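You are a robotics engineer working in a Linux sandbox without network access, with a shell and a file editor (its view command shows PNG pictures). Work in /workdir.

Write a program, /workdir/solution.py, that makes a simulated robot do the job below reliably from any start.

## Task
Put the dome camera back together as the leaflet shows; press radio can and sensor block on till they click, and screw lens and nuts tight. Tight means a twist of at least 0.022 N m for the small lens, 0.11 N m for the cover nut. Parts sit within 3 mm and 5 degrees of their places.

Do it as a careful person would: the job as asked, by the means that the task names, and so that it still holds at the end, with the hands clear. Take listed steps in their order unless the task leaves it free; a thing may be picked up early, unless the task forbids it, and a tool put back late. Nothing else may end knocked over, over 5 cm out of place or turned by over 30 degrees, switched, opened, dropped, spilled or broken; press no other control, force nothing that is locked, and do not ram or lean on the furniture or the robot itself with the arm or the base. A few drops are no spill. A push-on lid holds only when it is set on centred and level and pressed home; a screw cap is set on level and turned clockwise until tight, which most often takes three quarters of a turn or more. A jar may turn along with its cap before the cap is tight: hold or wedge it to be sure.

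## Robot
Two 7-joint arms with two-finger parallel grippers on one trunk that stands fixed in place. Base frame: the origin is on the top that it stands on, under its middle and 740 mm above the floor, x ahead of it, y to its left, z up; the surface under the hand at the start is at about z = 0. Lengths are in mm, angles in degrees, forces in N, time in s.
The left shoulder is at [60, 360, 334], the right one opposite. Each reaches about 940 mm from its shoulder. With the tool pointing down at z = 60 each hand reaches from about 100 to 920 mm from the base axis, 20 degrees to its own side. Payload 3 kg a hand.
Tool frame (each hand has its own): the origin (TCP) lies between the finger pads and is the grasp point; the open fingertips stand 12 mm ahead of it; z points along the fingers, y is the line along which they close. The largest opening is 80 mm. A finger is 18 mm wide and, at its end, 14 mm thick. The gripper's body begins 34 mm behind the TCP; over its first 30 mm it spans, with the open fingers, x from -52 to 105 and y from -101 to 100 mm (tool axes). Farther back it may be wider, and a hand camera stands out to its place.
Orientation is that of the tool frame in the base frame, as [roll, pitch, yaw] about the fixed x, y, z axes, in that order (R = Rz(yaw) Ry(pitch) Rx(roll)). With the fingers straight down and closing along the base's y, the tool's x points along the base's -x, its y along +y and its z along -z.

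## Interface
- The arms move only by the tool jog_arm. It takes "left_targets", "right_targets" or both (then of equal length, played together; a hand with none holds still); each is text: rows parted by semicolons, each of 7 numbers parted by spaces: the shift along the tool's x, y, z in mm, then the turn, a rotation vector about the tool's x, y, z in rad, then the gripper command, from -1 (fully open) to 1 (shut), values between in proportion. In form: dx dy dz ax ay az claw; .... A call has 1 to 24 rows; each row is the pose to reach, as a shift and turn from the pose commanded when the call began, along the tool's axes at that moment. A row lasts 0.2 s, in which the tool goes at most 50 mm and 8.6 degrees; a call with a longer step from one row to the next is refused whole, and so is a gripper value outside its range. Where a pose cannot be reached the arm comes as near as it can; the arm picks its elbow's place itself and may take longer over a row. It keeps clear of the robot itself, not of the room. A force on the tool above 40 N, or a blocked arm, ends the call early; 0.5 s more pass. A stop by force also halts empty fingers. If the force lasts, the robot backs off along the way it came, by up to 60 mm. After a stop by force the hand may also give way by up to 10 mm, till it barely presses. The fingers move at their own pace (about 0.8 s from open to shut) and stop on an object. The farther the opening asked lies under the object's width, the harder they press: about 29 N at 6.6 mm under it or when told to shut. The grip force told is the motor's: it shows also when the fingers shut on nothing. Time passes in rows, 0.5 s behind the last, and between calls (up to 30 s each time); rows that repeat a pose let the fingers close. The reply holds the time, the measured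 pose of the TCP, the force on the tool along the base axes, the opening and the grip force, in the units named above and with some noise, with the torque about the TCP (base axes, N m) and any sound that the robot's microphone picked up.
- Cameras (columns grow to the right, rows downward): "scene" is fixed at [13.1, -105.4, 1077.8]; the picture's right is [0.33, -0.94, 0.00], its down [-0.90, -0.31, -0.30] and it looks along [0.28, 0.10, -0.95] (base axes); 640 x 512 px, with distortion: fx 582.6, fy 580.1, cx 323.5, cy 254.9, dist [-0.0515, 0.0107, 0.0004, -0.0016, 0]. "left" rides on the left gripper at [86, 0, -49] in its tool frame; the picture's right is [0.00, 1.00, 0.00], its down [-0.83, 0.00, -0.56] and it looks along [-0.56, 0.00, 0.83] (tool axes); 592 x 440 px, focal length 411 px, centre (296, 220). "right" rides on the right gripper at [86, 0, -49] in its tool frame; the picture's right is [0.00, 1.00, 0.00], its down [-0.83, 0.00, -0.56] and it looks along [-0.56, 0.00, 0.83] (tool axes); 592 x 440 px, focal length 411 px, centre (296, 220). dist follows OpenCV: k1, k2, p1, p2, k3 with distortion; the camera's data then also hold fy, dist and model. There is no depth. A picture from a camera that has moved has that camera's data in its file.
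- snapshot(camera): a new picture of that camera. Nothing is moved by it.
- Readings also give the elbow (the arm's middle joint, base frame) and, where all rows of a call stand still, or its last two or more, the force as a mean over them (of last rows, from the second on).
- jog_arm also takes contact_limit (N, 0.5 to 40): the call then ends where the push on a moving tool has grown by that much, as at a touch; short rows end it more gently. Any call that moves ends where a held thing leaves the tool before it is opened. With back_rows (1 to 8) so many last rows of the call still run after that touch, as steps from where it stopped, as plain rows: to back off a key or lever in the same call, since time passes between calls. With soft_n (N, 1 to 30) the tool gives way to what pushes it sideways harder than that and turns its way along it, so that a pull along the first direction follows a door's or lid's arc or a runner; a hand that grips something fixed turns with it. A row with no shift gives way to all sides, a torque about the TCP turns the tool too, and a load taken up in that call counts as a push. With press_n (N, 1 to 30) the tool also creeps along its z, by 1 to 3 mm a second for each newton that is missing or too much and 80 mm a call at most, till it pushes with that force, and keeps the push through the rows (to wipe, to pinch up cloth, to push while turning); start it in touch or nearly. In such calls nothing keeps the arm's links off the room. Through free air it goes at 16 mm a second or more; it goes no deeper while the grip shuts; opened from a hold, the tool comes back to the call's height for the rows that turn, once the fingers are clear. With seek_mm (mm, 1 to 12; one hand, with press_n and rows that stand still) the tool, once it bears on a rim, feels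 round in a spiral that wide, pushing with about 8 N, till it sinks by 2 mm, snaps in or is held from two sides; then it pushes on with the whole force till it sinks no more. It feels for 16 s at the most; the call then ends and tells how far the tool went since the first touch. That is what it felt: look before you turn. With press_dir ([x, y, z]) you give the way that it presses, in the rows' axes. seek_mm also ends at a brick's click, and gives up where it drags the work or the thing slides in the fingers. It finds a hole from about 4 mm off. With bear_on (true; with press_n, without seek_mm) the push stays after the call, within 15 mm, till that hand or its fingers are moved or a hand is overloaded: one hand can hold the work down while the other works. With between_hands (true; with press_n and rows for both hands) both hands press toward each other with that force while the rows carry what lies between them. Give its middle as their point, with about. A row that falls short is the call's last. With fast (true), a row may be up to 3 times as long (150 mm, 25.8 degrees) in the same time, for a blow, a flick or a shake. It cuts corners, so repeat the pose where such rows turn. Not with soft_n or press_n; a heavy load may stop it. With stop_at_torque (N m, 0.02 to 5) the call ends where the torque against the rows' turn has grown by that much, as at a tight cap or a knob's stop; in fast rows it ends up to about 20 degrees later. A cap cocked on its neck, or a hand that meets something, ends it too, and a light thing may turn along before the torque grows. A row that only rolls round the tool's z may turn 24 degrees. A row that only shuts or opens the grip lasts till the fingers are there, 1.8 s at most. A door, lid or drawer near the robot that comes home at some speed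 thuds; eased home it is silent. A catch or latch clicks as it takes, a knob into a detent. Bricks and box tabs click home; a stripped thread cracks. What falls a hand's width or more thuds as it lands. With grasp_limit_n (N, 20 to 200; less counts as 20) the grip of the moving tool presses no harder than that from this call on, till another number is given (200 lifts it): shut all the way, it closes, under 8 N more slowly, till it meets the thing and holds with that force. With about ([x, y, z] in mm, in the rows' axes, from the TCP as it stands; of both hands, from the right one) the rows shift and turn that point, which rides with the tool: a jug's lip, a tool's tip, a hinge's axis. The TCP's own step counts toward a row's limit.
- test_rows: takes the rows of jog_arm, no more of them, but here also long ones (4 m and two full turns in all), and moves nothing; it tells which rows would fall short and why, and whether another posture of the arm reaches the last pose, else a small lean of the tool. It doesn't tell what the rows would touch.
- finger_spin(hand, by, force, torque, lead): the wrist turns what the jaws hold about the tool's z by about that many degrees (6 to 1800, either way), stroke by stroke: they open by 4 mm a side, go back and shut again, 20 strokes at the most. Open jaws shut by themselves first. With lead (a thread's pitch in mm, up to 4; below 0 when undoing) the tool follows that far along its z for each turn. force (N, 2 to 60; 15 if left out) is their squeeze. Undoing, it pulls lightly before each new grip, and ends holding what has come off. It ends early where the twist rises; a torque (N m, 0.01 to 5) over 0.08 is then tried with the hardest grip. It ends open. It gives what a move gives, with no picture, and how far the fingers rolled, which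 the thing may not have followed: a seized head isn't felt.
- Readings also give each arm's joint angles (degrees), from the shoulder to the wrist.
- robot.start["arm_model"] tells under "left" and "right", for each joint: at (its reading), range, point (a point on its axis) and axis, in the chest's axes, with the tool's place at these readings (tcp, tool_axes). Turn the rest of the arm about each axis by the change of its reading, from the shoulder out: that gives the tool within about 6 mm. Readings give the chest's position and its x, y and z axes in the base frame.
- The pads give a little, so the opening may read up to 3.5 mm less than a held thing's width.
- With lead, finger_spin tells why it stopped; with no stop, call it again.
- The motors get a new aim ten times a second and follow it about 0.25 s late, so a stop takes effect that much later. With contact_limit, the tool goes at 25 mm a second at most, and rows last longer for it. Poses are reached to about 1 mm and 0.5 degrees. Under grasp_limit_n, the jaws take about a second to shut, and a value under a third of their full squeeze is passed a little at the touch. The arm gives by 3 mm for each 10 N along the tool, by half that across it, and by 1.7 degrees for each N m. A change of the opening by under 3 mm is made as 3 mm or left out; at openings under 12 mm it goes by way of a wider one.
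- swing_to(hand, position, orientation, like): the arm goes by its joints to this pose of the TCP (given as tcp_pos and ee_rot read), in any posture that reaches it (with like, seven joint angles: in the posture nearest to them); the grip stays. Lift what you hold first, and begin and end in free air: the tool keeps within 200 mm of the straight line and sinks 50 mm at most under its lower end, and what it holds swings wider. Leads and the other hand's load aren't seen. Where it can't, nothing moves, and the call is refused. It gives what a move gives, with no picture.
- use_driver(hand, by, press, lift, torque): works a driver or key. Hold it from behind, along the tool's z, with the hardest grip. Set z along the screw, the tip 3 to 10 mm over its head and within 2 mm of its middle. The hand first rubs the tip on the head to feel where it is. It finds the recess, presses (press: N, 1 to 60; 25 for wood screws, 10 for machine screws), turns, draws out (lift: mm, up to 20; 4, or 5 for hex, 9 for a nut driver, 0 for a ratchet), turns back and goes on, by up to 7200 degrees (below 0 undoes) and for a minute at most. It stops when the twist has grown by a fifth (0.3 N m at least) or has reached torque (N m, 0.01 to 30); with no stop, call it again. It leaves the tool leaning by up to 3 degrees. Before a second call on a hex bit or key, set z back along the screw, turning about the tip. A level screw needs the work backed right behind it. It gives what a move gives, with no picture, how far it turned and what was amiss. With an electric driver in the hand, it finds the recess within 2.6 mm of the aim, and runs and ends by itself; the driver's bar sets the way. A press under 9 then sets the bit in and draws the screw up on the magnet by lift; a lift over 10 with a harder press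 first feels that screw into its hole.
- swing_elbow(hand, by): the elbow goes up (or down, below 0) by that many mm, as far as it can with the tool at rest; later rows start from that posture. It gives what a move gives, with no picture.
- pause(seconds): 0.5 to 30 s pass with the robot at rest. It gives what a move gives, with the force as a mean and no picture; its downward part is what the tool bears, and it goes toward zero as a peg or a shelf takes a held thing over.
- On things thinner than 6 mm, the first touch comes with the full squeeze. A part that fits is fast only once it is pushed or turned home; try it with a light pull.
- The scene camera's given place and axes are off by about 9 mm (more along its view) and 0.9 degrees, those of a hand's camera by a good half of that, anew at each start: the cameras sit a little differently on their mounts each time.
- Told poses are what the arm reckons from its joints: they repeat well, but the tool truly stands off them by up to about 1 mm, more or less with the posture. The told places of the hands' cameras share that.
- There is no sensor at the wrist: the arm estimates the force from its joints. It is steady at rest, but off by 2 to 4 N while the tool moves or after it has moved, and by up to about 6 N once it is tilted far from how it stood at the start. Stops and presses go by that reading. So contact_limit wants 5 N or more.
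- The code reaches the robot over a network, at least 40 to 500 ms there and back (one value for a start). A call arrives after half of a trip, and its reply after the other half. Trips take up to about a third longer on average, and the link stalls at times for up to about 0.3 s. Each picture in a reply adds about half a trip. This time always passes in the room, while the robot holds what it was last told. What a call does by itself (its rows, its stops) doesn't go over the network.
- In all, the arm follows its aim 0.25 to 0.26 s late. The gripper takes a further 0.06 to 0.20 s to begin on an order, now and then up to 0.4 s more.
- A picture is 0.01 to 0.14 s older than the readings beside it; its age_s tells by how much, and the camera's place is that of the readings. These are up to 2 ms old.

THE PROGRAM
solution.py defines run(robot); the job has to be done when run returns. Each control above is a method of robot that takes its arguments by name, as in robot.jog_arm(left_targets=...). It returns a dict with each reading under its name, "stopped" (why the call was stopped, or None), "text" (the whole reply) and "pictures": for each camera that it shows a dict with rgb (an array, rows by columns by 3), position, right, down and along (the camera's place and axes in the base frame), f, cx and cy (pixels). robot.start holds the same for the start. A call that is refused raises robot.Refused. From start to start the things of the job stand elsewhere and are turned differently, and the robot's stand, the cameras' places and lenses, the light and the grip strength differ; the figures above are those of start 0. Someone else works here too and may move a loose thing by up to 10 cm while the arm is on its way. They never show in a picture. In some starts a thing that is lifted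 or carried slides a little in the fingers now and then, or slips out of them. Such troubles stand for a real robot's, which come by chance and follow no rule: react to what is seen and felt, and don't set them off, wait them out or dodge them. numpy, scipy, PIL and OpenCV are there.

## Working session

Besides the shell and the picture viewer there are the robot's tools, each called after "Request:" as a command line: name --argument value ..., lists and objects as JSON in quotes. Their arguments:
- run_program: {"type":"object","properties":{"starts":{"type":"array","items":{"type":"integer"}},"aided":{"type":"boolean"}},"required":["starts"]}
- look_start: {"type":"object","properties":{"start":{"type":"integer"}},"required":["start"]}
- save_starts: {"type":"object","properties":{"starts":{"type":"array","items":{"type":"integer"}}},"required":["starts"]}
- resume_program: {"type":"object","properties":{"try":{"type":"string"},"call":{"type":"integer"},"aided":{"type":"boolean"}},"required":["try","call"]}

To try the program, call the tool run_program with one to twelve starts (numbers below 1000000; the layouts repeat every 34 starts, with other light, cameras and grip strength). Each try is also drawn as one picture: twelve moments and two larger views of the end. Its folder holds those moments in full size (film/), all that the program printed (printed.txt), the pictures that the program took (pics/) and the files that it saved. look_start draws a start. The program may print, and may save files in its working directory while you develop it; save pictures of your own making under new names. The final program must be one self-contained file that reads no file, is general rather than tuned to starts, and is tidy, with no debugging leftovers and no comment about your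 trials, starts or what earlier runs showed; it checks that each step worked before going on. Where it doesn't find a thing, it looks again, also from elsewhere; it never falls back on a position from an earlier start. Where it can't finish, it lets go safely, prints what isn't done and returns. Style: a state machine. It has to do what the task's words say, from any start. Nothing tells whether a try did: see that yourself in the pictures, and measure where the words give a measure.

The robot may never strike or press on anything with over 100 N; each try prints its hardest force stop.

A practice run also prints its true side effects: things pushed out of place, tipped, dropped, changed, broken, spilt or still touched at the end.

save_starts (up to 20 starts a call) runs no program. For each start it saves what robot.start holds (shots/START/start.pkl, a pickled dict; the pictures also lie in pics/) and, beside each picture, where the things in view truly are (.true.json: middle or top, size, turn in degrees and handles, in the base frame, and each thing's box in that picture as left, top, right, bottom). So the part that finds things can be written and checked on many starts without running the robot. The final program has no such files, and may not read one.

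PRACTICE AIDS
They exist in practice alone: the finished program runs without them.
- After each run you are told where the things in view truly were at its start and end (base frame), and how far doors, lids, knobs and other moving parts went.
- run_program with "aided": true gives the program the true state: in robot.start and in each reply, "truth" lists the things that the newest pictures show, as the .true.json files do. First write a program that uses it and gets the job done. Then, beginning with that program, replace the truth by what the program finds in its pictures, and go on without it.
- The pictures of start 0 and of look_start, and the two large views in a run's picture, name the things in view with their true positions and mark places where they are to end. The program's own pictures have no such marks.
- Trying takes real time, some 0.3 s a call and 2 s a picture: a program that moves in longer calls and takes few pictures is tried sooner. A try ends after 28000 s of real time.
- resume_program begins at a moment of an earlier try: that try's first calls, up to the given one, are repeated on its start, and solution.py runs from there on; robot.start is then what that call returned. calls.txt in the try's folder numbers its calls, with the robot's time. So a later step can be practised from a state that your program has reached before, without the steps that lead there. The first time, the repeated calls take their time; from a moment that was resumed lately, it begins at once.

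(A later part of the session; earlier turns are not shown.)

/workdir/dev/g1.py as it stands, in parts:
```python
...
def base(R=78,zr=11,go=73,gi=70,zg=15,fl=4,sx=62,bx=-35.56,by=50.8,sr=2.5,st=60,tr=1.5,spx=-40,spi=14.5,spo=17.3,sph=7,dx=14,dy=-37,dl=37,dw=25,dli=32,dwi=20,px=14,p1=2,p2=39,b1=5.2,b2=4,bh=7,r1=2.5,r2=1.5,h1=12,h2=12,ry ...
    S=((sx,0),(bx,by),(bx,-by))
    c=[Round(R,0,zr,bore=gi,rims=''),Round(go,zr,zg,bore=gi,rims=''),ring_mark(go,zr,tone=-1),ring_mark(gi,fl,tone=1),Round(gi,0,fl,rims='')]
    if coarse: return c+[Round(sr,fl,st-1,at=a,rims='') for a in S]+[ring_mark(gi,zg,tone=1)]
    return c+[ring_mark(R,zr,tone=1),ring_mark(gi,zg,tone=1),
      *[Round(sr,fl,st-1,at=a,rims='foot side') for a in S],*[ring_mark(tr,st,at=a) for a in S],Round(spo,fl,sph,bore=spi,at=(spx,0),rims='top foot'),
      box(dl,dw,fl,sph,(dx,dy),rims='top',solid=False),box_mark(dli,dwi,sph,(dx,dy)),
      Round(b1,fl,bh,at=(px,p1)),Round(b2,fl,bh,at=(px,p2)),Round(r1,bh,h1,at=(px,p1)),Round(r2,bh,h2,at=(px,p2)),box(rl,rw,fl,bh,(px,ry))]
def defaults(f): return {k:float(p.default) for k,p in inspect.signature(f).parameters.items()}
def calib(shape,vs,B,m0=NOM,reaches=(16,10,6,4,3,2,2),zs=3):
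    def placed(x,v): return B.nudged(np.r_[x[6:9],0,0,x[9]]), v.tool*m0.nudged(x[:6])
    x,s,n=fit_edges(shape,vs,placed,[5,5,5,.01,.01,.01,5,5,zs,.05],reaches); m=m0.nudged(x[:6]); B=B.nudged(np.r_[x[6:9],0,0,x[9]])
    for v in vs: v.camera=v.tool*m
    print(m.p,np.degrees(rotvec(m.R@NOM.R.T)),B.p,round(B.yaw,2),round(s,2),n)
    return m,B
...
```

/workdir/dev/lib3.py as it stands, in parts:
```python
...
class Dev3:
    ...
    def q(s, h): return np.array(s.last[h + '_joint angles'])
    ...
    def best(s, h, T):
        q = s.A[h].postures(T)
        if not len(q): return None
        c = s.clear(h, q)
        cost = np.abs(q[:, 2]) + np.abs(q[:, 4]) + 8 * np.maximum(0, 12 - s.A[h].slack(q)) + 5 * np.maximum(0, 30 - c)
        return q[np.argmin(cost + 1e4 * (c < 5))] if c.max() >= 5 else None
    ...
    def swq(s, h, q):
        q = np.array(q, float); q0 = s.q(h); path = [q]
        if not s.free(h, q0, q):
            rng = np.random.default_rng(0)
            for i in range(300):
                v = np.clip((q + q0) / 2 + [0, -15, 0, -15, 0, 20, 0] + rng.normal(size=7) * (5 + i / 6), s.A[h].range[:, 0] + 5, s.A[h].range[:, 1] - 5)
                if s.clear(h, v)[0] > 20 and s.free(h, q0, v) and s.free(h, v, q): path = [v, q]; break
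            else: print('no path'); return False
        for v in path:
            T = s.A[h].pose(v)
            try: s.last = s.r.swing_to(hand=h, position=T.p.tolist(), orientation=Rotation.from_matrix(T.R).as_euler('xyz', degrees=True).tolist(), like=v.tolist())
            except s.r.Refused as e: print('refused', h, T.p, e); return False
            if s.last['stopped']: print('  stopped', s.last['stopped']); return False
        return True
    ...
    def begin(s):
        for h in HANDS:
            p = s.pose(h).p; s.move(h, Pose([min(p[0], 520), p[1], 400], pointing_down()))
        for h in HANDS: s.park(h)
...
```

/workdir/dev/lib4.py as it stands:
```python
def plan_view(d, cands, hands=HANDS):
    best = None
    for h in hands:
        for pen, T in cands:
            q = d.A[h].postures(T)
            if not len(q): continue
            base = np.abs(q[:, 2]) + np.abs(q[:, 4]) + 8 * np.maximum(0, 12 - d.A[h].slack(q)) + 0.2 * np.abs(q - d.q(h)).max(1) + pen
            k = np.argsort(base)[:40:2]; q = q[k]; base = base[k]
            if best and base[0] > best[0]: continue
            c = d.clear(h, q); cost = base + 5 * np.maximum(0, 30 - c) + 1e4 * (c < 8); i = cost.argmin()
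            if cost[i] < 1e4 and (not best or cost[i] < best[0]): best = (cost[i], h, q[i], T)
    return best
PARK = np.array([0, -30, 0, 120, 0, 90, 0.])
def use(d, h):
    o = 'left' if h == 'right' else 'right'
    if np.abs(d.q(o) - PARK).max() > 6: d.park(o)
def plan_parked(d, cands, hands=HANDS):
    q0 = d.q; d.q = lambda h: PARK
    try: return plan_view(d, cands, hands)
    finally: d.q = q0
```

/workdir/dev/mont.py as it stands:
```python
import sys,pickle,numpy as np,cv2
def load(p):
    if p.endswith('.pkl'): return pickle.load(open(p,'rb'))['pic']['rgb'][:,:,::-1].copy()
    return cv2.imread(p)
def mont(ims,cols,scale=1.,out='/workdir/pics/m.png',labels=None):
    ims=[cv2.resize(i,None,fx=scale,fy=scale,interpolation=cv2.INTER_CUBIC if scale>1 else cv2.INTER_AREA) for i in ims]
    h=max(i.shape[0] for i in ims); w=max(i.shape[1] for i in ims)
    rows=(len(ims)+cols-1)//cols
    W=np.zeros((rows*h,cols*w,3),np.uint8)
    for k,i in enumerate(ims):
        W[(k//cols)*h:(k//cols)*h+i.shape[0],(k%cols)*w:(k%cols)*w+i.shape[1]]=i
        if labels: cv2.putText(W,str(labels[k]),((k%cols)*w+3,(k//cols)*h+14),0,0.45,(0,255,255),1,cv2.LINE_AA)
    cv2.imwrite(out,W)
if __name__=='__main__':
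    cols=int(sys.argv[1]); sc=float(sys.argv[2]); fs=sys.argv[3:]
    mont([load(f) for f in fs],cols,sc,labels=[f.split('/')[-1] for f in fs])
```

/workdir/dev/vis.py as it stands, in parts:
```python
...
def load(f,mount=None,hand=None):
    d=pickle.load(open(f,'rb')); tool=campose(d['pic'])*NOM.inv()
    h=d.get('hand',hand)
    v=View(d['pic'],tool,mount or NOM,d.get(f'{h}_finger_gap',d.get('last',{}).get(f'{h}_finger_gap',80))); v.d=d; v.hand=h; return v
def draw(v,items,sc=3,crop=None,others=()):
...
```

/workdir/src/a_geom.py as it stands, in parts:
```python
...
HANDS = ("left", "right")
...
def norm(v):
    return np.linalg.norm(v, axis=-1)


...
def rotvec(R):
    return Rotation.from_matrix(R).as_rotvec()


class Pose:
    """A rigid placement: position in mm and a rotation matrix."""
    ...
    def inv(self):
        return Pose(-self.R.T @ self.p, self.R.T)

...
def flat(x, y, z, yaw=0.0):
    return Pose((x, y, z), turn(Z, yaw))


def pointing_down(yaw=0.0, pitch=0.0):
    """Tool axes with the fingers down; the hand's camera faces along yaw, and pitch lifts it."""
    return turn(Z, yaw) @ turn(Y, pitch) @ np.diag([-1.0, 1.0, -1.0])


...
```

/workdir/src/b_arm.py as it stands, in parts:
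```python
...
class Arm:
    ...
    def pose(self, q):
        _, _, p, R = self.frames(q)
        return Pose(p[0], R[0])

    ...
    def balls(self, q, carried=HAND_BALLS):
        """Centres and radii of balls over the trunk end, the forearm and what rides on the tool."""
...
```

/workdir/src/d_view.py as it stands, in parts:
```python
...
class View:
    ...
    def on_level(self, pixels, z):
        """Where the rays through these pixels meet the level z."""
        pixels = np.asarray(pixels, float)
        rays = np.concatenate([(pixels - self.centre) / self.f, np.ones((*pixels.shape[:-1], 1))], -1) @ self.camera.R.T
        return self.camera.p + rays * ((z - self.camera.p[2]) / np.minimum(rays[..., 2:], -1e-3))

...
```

View /workdir/pics/m.png

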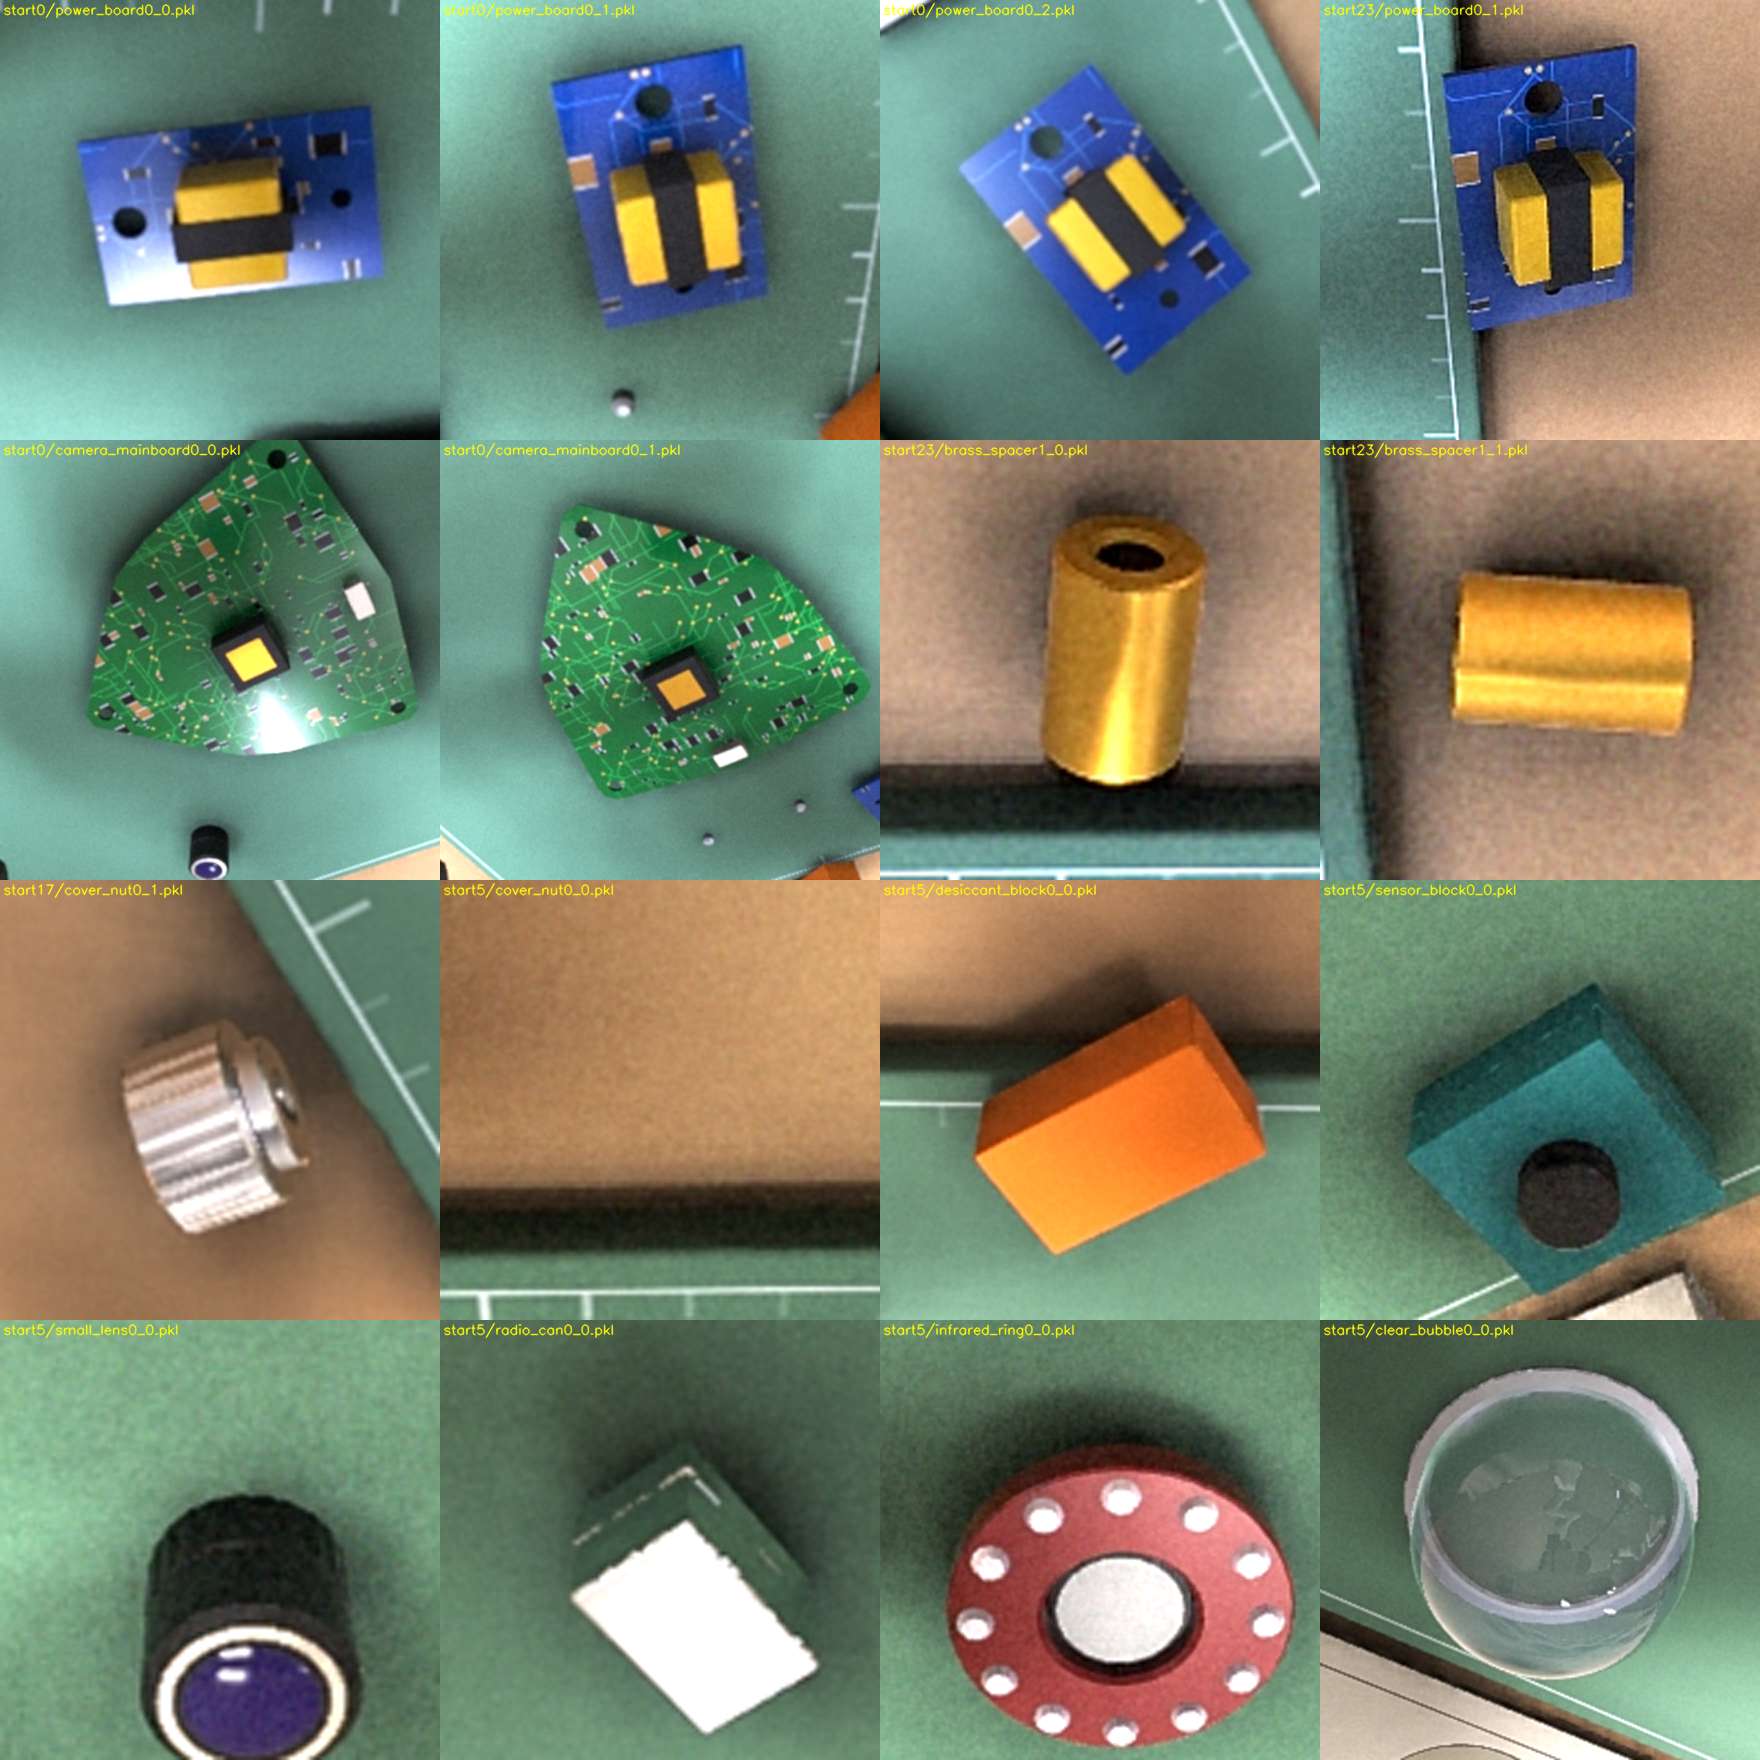

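```bash
cd /workdir/dev; cat > g3.py <<'E'
from g1 import *
import g1,g2
_,_,P2=pickle.load(open('cal1.pkl','rb'))
BASES={0:(300,45),5:(300,-55),17:(250,-105),23:(300,-55)}
if __name__=='__main__':
    par={**defaults(g2.base),**dict(zr=13.6,go=72.7,gi=70,gt=70,zg=16,spi=14.5,spo=16.6,sph=10.5,dl=34.8,dw=22.9,dh=9.5,b1=4.7,b2=3.4,r1=2.5,r2=1.25,rl=21.3,rw=7.4)}
    M={};BB={};V={}
    for s,b in BASES.items():
        for h in HANDS:
            V[s,h]=[load(f) for f in sorted(glob.glob(f'../runs/009_start{s}/cal_{h}*.pkl'))]
            m,B=calib(g1.base(coarse=1,fl=6,zr=13.6,zg=16,go=72.7),V[s,h],flat(*b,8),reaches=(30,20,10,6),zs=1)
            M[s,h],BB[s,h]=calib(g2.base(**par),V[s,h],B,m,reaches=(6,4,3,2,2))
    pickle.dump((M,BB,par),open('cal3.pkl','wb'))
    mont([draw(V[23,'left'][k],[(g2.base(**par),BB[23,'left'])],3)[150:1150,400:1400] for k in (1,5)],2,0.9)
E
python3 g3.py
```

```text
[ 81.3 -11.7 -49.1] [-3.94  1.33  0.71] [299.74  44.66  12.21] -0.0 0.44 2206
[ 85.8   -2.49 -45.29] [ 0.23 -0.24 -1.09] [299.84  44.53   8.49] 0.56 0.82 6769
[ 78.59 -13.41 -37.84] [-3.67  0.24  0.45] [300.68  44.69   2.59] -0.0 0.32 2209
[ 81.95 -13.2  -37.63] [-3.2  -0.82 -0.15] [300.54  44.53   2.96] 0.1 0.28 6866
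[ 83.72  -3.05 -38.35] [-0.51  0.1   0.19] [299.84 -54.35   8.24] -0.02 0.81 2228
[ 83.47  -3.15 -38.01] [-0.59  0.13  0.27] [299.81 -54.29   8.43] 0.13 0.81 6978
[ 80.8   -1.92 -39.96] [ 0.36 -0.21 -0.32] [300.02 -54.23   7.65] -0.02 0.79 2239
[ 80.24  -2.23 -39.91] [ 0.29 -0.08 -0.38] [299.96 -54.27   7.96] -0.13 0.79 6980
[ 91.6   -3.87 -39.49] [ 1.37 -2.06 -3.95] [ 249.91 -106.36    7.36] -0.0 0.37 2192
[ 88.3   -4.69 -42.82] [ 1.18 -0.79 -3.75] [ 249.92 -106.38    5.7 ] -0.49 0.28 6722
[ 91.99  -2.31 -32.92] [-3.18 -3.38  4.43] [ 250.13 -106.93    4.07] -0.0 0.27 2195
[ 92.91  -3.23 -34.85] [-3.45 -3.55  4.35] [ 249.84 -106.26    4.17] -0.59 0.27 6771
[ 98.68 -12.89 -33.95] [-3.03 -4.31 -0.08] [300.02 -55.84   6.99] -0.0 0.31 2145
[ 98.89 -15.44 -37.49] [-3.63 -3.93  0.14] [299.99 -55.79   7.56] 0.03 0.28 6710
[ 76.58   2.37 -36.79] [-0.19  0.41  2.74] [300.41 -55.85   4.29] -0.0 0.37 2267
[ 74.49   3.46 -39.25] [-0.22  1.09  3.27] [300.37 -55.8    4.61] -2.03 0.3 6991
```

```bash
cd /workdir/dev; grep -n -i -B1 -A1 "refus\|no way" ../runs/009_start23/calls.txt | cut -c1-330 | head -20; grep -c . ../runs/009_start23/calls.txt; sed -n 5,9p ../runs/009_start23/calls.txt | cut -c1-300
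```

```text
134
5 9.7 s swing_to
6 10.9 s pause
7 11.2 s snapshot
8 13.4 s swing_to
9 14.6 s pause
```

```bash
cd /workdir/dev; cat > e7.py <<'E'
def run(robot):
    d = Dev3(robot); d.room.top = 60.; d.begin(); B = d.base
    def detail(h, q):
        A = d.A[h]; o = 'left' if h == 'right' else 'right'
        c, r = A.balls(q); oc, orad = d.A[o].balls(d.q(o))
        D = norm(c[0, :, None] - oc[0][None]) - r[:, None] - orad; i, j = np.unravel_index(D.argmin(), D.shape)
        return 'gap %.0f own %d other %d' % (D.min(), i, j)
    def test(h, T):
        D = d.pose(h).inv() * T
        r = d.r.test_rows(**{h + '_targets': ' '.join('%.4f' % v for v in [*D.p, *rotvec(D.R), -1])})
        return r['text'][:420]
    targets = [(242.7, 272, 93), (181, 312, 83), (190.8, 169.4, 88)]
    for park in (PARK, [-60, -30, 0, 120, 0, 90, 0], [-90, -10, 0, 40, 0, 90, 0]):
        d.park('right'); print('park', park, d.swq('left', park), d.pose('left').p)
        for t in targets:
            for yaw in (30, 60, 90, 120):
                T = Pose(t, pointing_down(yaw)); q = d.best('right', T)
                if q is None: continue
                ok = d.swq('right', q)
                print(t, yaw, q.round(), detail('right', q), ok)
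                if not ok and yaw == 90: print('    ', test('right', T))
E
sed -i "s/print('refused', h, T.p, e); return False/return False/" lib3.py
cat ../src/a_geom.py ../src/b_arm.py arm0.py lib3.py lib4.py e7.py > ../solution.py
```

```text
(no output)
```

Request:
run_program --starts '[23]' --aided true

```text
start 23: the program ran to its end; ended at 62 s after 37 calls; force stops 0; side effects: none; picture: runs/010_start23/film.png
truly, at the start (base frame, mm): power board middle [175.0, 142.0, 11.0], turned -88.0 degrees; desiccant block middle [174.0, 324.0, 9.0], turned -146.0 degrees; small loudspeaker middle [492.0, -16.0, 14.0], turned -118.0 degrees; brass spacer middle [301.0, 61.0, 18.0], turned -160.0 degrees; brass spacer middle [171.0, 71.0, 6.0], turned 85.0 degrees; brass spacer middle [241.0, 272.0, 18.0], turned 56.0 degrees; camera mainboard middle [339.0, 200.0, 20.0], turned -90.0 degrees; infrared ring middle [245.0, -190.0, 18.0], turned -90.0 degrees; lens hood middle [310.0, -190.0, 13.0], turned -90.0 degrees; black liner middle [370.0, -189.0, 20.0], turned -6.0 degrees; clear bubble middle [468.0, -149.0, 27.0], turned -28.0 degrees; dome cover middle [394.0, -422.0, 30.0], turned -35.0 degrees; radio can middle [474.0, 118.0, 14.0], turned -161.0 degrees; sensor block middle [447.0, -38.0, 19.0], turned 3.0 degrees; small lens middle [369.0, 323.0, 17.0], turned 127.0 degrees; cover nut middle [267.0, -281.0, 15.0], turned -179.0 degrees
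truly, at the end (base frame, mm): power board middle [175.0, 142.0, 11.0], turned -88.0 degrees; desiccant block middle [174.0, 324.0, 9.0], turned -146.0 degrees; small loudspeaker middle [492.0, -16.0, 14.0], turned -118.0 degrees; brass spacer middle [311.0, 307.0, 18.0], turned 54.0 degrees; camera mainboard middle [339.0, 200.0, 20.0], turned -90.0 degrees; black liner middle [370.0, -189.0, 20.0], turned -6.0 degrees; clear bubble middle [468.0, -149.0, 27.0], turned -28.0 degrees; dome cover middle [394.0, -422.0, 30.0], turned -35.0 degrees; radio can middle [474.0, 118.0, 14.0], turned -161.0 degrees; sensor block middle [447.0, -38.0, 19.0], turned 3.0 degrees; small lens middle [369.0, 323.0, 17.0], turned 127.0 degrees; cover nut middle [176.0, -269.0, 10.0], turned -90.0 degrees; dome base middle [300.0, -55.0, 38.0], turned -90.0 degrees; green kit board middle [355.0, -55.0, 10.0], turned -90.0 degrees
park [  0. -30.   0. 120.   0.  90.   0.] True [445.3 359.7 524.2]
(242.7, 272, 93) 30 [ 74.  37.  -0. 102.   0.  41.  44.] gap 21 own 22 other 7 True
(242.7, 272, 93) 60 [ 74.  37.  -0. 102.   0.  41.  14.] gap 21 own 22 other 7 False
(242.7, 272, 93) 90 [ 74.  37.  -0. 102.   0.  41. -16.] gap 21 own 22 other 7 True
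(242.7, 272, 93) 120 [ 74.  37.  -0. 102.   0.  41. -46.] gap 21 own 22 other 7 True
(181, 312, 83) 120 [ 48.  50.  37.  93. -37.  50. -19.] gap 8 own 22 other 7 False
(190.8, 169.4, 88) 30 [ 76.  23.  -0. 128.   0.  29.  46.] gap 66 own 47 other 3 True
(190.8, 169.4, 88) 60 [ 76.  23.  -0. 128.   0.  29.  16.] gap 75 own 35 other 3 True
(190.8, 169.4, 88) 90 [ 76.  23.  -0. 128.   0.  29. -14.] gap 77 own 66 other 7 True
(190.8, 169.4, 88) 120 [ 76.  23.  -0. 128.   0.  29. -44.] gap 78 own 66 other 7 True
park [-60, -30, 0, 120, 0, 90, 0] True [252.5 693.6 523.7]
(242.7, 272, 93) 30 [ 74.  37.  -0. 102.   0.  41.  44.] gap 22 own 22 other 7 False
(242.7, 272, 93) 60 [ 74.  37.  -0. 102.   0.  41.  14.] gap 22 own 22 other 7 False
(242.7, 272, 93) 90 [ 74.  37.  -0. 102.   0.  41. -16.] gap 22 own 22 other 7 False
     every row is in reach
(242.7, 272, 93) 120 [ 74.  37.  -0. 102.   0.  41. -46.] gap 22 own 22 other 7 False
(190.8, 169.4, 88) 30 [ 76.  23.  -0. 128.   0.  29.  46.] gap 66 own 47 other 3 True
(190.8, 169.4, 88) 60 [ 76.  23.  -0. 128.   0.  29.  16.] gap 72 own 66 other 7 True
(190.8, 169.4, 88) 90 [ 76.  23.  -0. 128.   0.  29. -14.] gap 72 own 66 other 7 True
(190.8, 169.4, 88) 120 [ 76.  23.  -0. 128.   0.  29. -44.] gap 72 own 66 other 7 True
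park [-90, -10, 0, 40, 0, 90, 0] True [  59.9  729.7 1005.6]
(242.7, 272, 93) 30 [ 74.  37.  -0. 102.   0.  41.  44.] gap 40 own 66 other 7 True
(242.7, 272, 93) 60 [ 74.  37.  -0. 102.   0.  41.  14.] gap 38 own 47 other 3 False
(242.7, 272, 93) 90 [ 74.  37.  -0. 102.   0.  41. -16.] gap 40 own 66 other 7 True
(242.7, 272, 93) 120 [ 74.  37.  -0. 102.   0.  41. -46.] gap 40 own 66 other 7 True
(190.8, 169.4, 88) 30 [ 76.  23.  -0. 128.   0.  29.  46.] gap 66 own 47 other 3 True
(190.8, 169.4, 88) 60 [ 76.  23.  -0. 128.   0.  29.  16.] gap 75 own 35 other 3 True
(190.8, 169.4, 88) 90 [ 76.  23.  -0. 128.   0.  29. -14.] gap 92 own 66 other 7 True
(190.8, 169.4, 88) 120 [ 76.  23.  -0. 128.   0.  29. -44.] gap 92 own 66 other 7 True
```

```bash
cd /workdir/dev; cat > t6.py <<'E'
from vis import *
BASES={0:(300,45),5:(300,-55),17:(250,-105),23:(300,-55),2:(300,-55),11:(300,-5),24:(250,-5),25:(300,-155)}
def ch(v):
    L=np.log(cv2.GaussianBlur(v.image,(0,0),1.2)+4); return np.dstack([L[...,0]-L[...,1],L[...,2]-L[...,1],L.mean(2)])
for s,b in BASES.items():
  for h in HANDS:
    A={'mat':[],'tab':[],'flo':[]}
    for f in glob.glob(f'../runs/00[89]_start{s}/*.pkl'):
        if 'truth' in f: continue
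        v=load(f)
        if v.hand!=h: continue
        c=ch(v)[:320:4,::4]; px=np.dstack(np.meshgrid(np.arange(0,592,4),np.arange(0,320,4))); p=v.on_level(px,8)[...,:2]-b
        r=norm(p)
        for k,m in (('mat',(np.abs(p[...,0]-55)<150)&(np.abs(p[...,1])<300)&(r>110)),('tab',(p[...,0]<-125)&(p[...,0]>-200)&(np.abs(p[...,1]+b[1])<260)),('flo',r<50)):
            if m.sum()>(2500 if k=='mat' else 500): A[k].append(np.median(c[m],0))
    print(s,h[0],' '.join(f"{k} {np.mean(a,0)} sd{np.std(a,0)}" for k,a in A.items() if a))
E
python3 t6.py | sed 's/  */ /g; s/0\././g'
```

```text
0 l mat [-.39 -.06 4.46] sd[.03 .06 .29] tab [ .16 -.19 4.8 ] sd[.03 .02 .27] flo [-.07 .12 5.08] sd[.01 .02 .22]
0 r mat [-.34 -.08 4.58] sd[.01 .02 .28] tab [ .21 -.23 4.78] sd[.03 .03 .31] flo [-.02 .08 5.12] sd[.01 .03 .22]
5 l mat [-.28 -.21 4.46] sd[.01 .02 .25] tab [ .25 -.36 4.75] sd[.03 .02 .2 ] flo [ .02 -.01 5.01] sd[.02 .02 .28]
5 r mat [-.26 -.18 4.67] sd[.01 .02 .28] tab [ .25 -.33 4.81] sd[.04 .03 .24] flo [.03 .01 5.16] sd[.01 . .22]
17 l mat [-.27 -.19 4.51] sd[.01 .01 .31] tab [ .22 -.31 4.92] sd[.04 .02 .27] flo [.03 . 4.98] sd[.01 .01 .29]
17 r mat [-.25 -.19 4.43] sd[.01 .01 .33] tab [ .28 -.32 4.6 ] sd[.04 .01 .25] flo [.06 . 4.85] sd[.01 .01 .27]
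23 l mat [-.34 -.07 4.39] sd[.01 .01 .28] tab [ .2 -.21 4.8 ] sd[.02 .02 .22] flo [-.02 .1 5.06] sd[. .02 .21]
23 r mat [-.36 -.05 4.57] sd[.01 .01 .27] tab [ .2 -.19 4.71] sd[.02 .02 .26] flo [-.04 .13 5.03] sd[. .02 .18]
2 l mat [-.37 -.09 4.77] sd[. . .04] tab [ .16 -.24 4.76] sd[.01 .01 .15] flo [-.04 .05 5.35] sd[. . .]
2 r mat [-.37 -.06 4.88] sd[. . .] tab [ .08 -.15 5.26] sd[. . .]
11 l mat [-.35 -.11 4.62] sd[. . .09] tab [ .2 -.26 4.69] sd[.01 . .12] flo [-.04 .08 5.34] sd[. . .]
11 r mat [-.29 -.09 4.76] sd[. . .] tab [ .23 -.21 5.1 ] sd[. . .]
24 l mat [-.28 -.1 4.79] sd[.01 . .12] tab [ .23 -.23 4.96] sd[.01 . .08] flo [.02 .04 5.46] sd[. . .]
24 r mat [-.35 -.05 5.03] sd[. . .] tab [ .12 -.17 5.16] sd[. . .]
25 l mat [-.29 -.18 4.87] sd[.01 .01 .16] tab [ .2 -.3 5.02] sd[.03 .03 .21] flo [ .02 -.01 5.43] sd[. . .]
25 r mat [-.31 -.13 4.72] sd[. . .]
```

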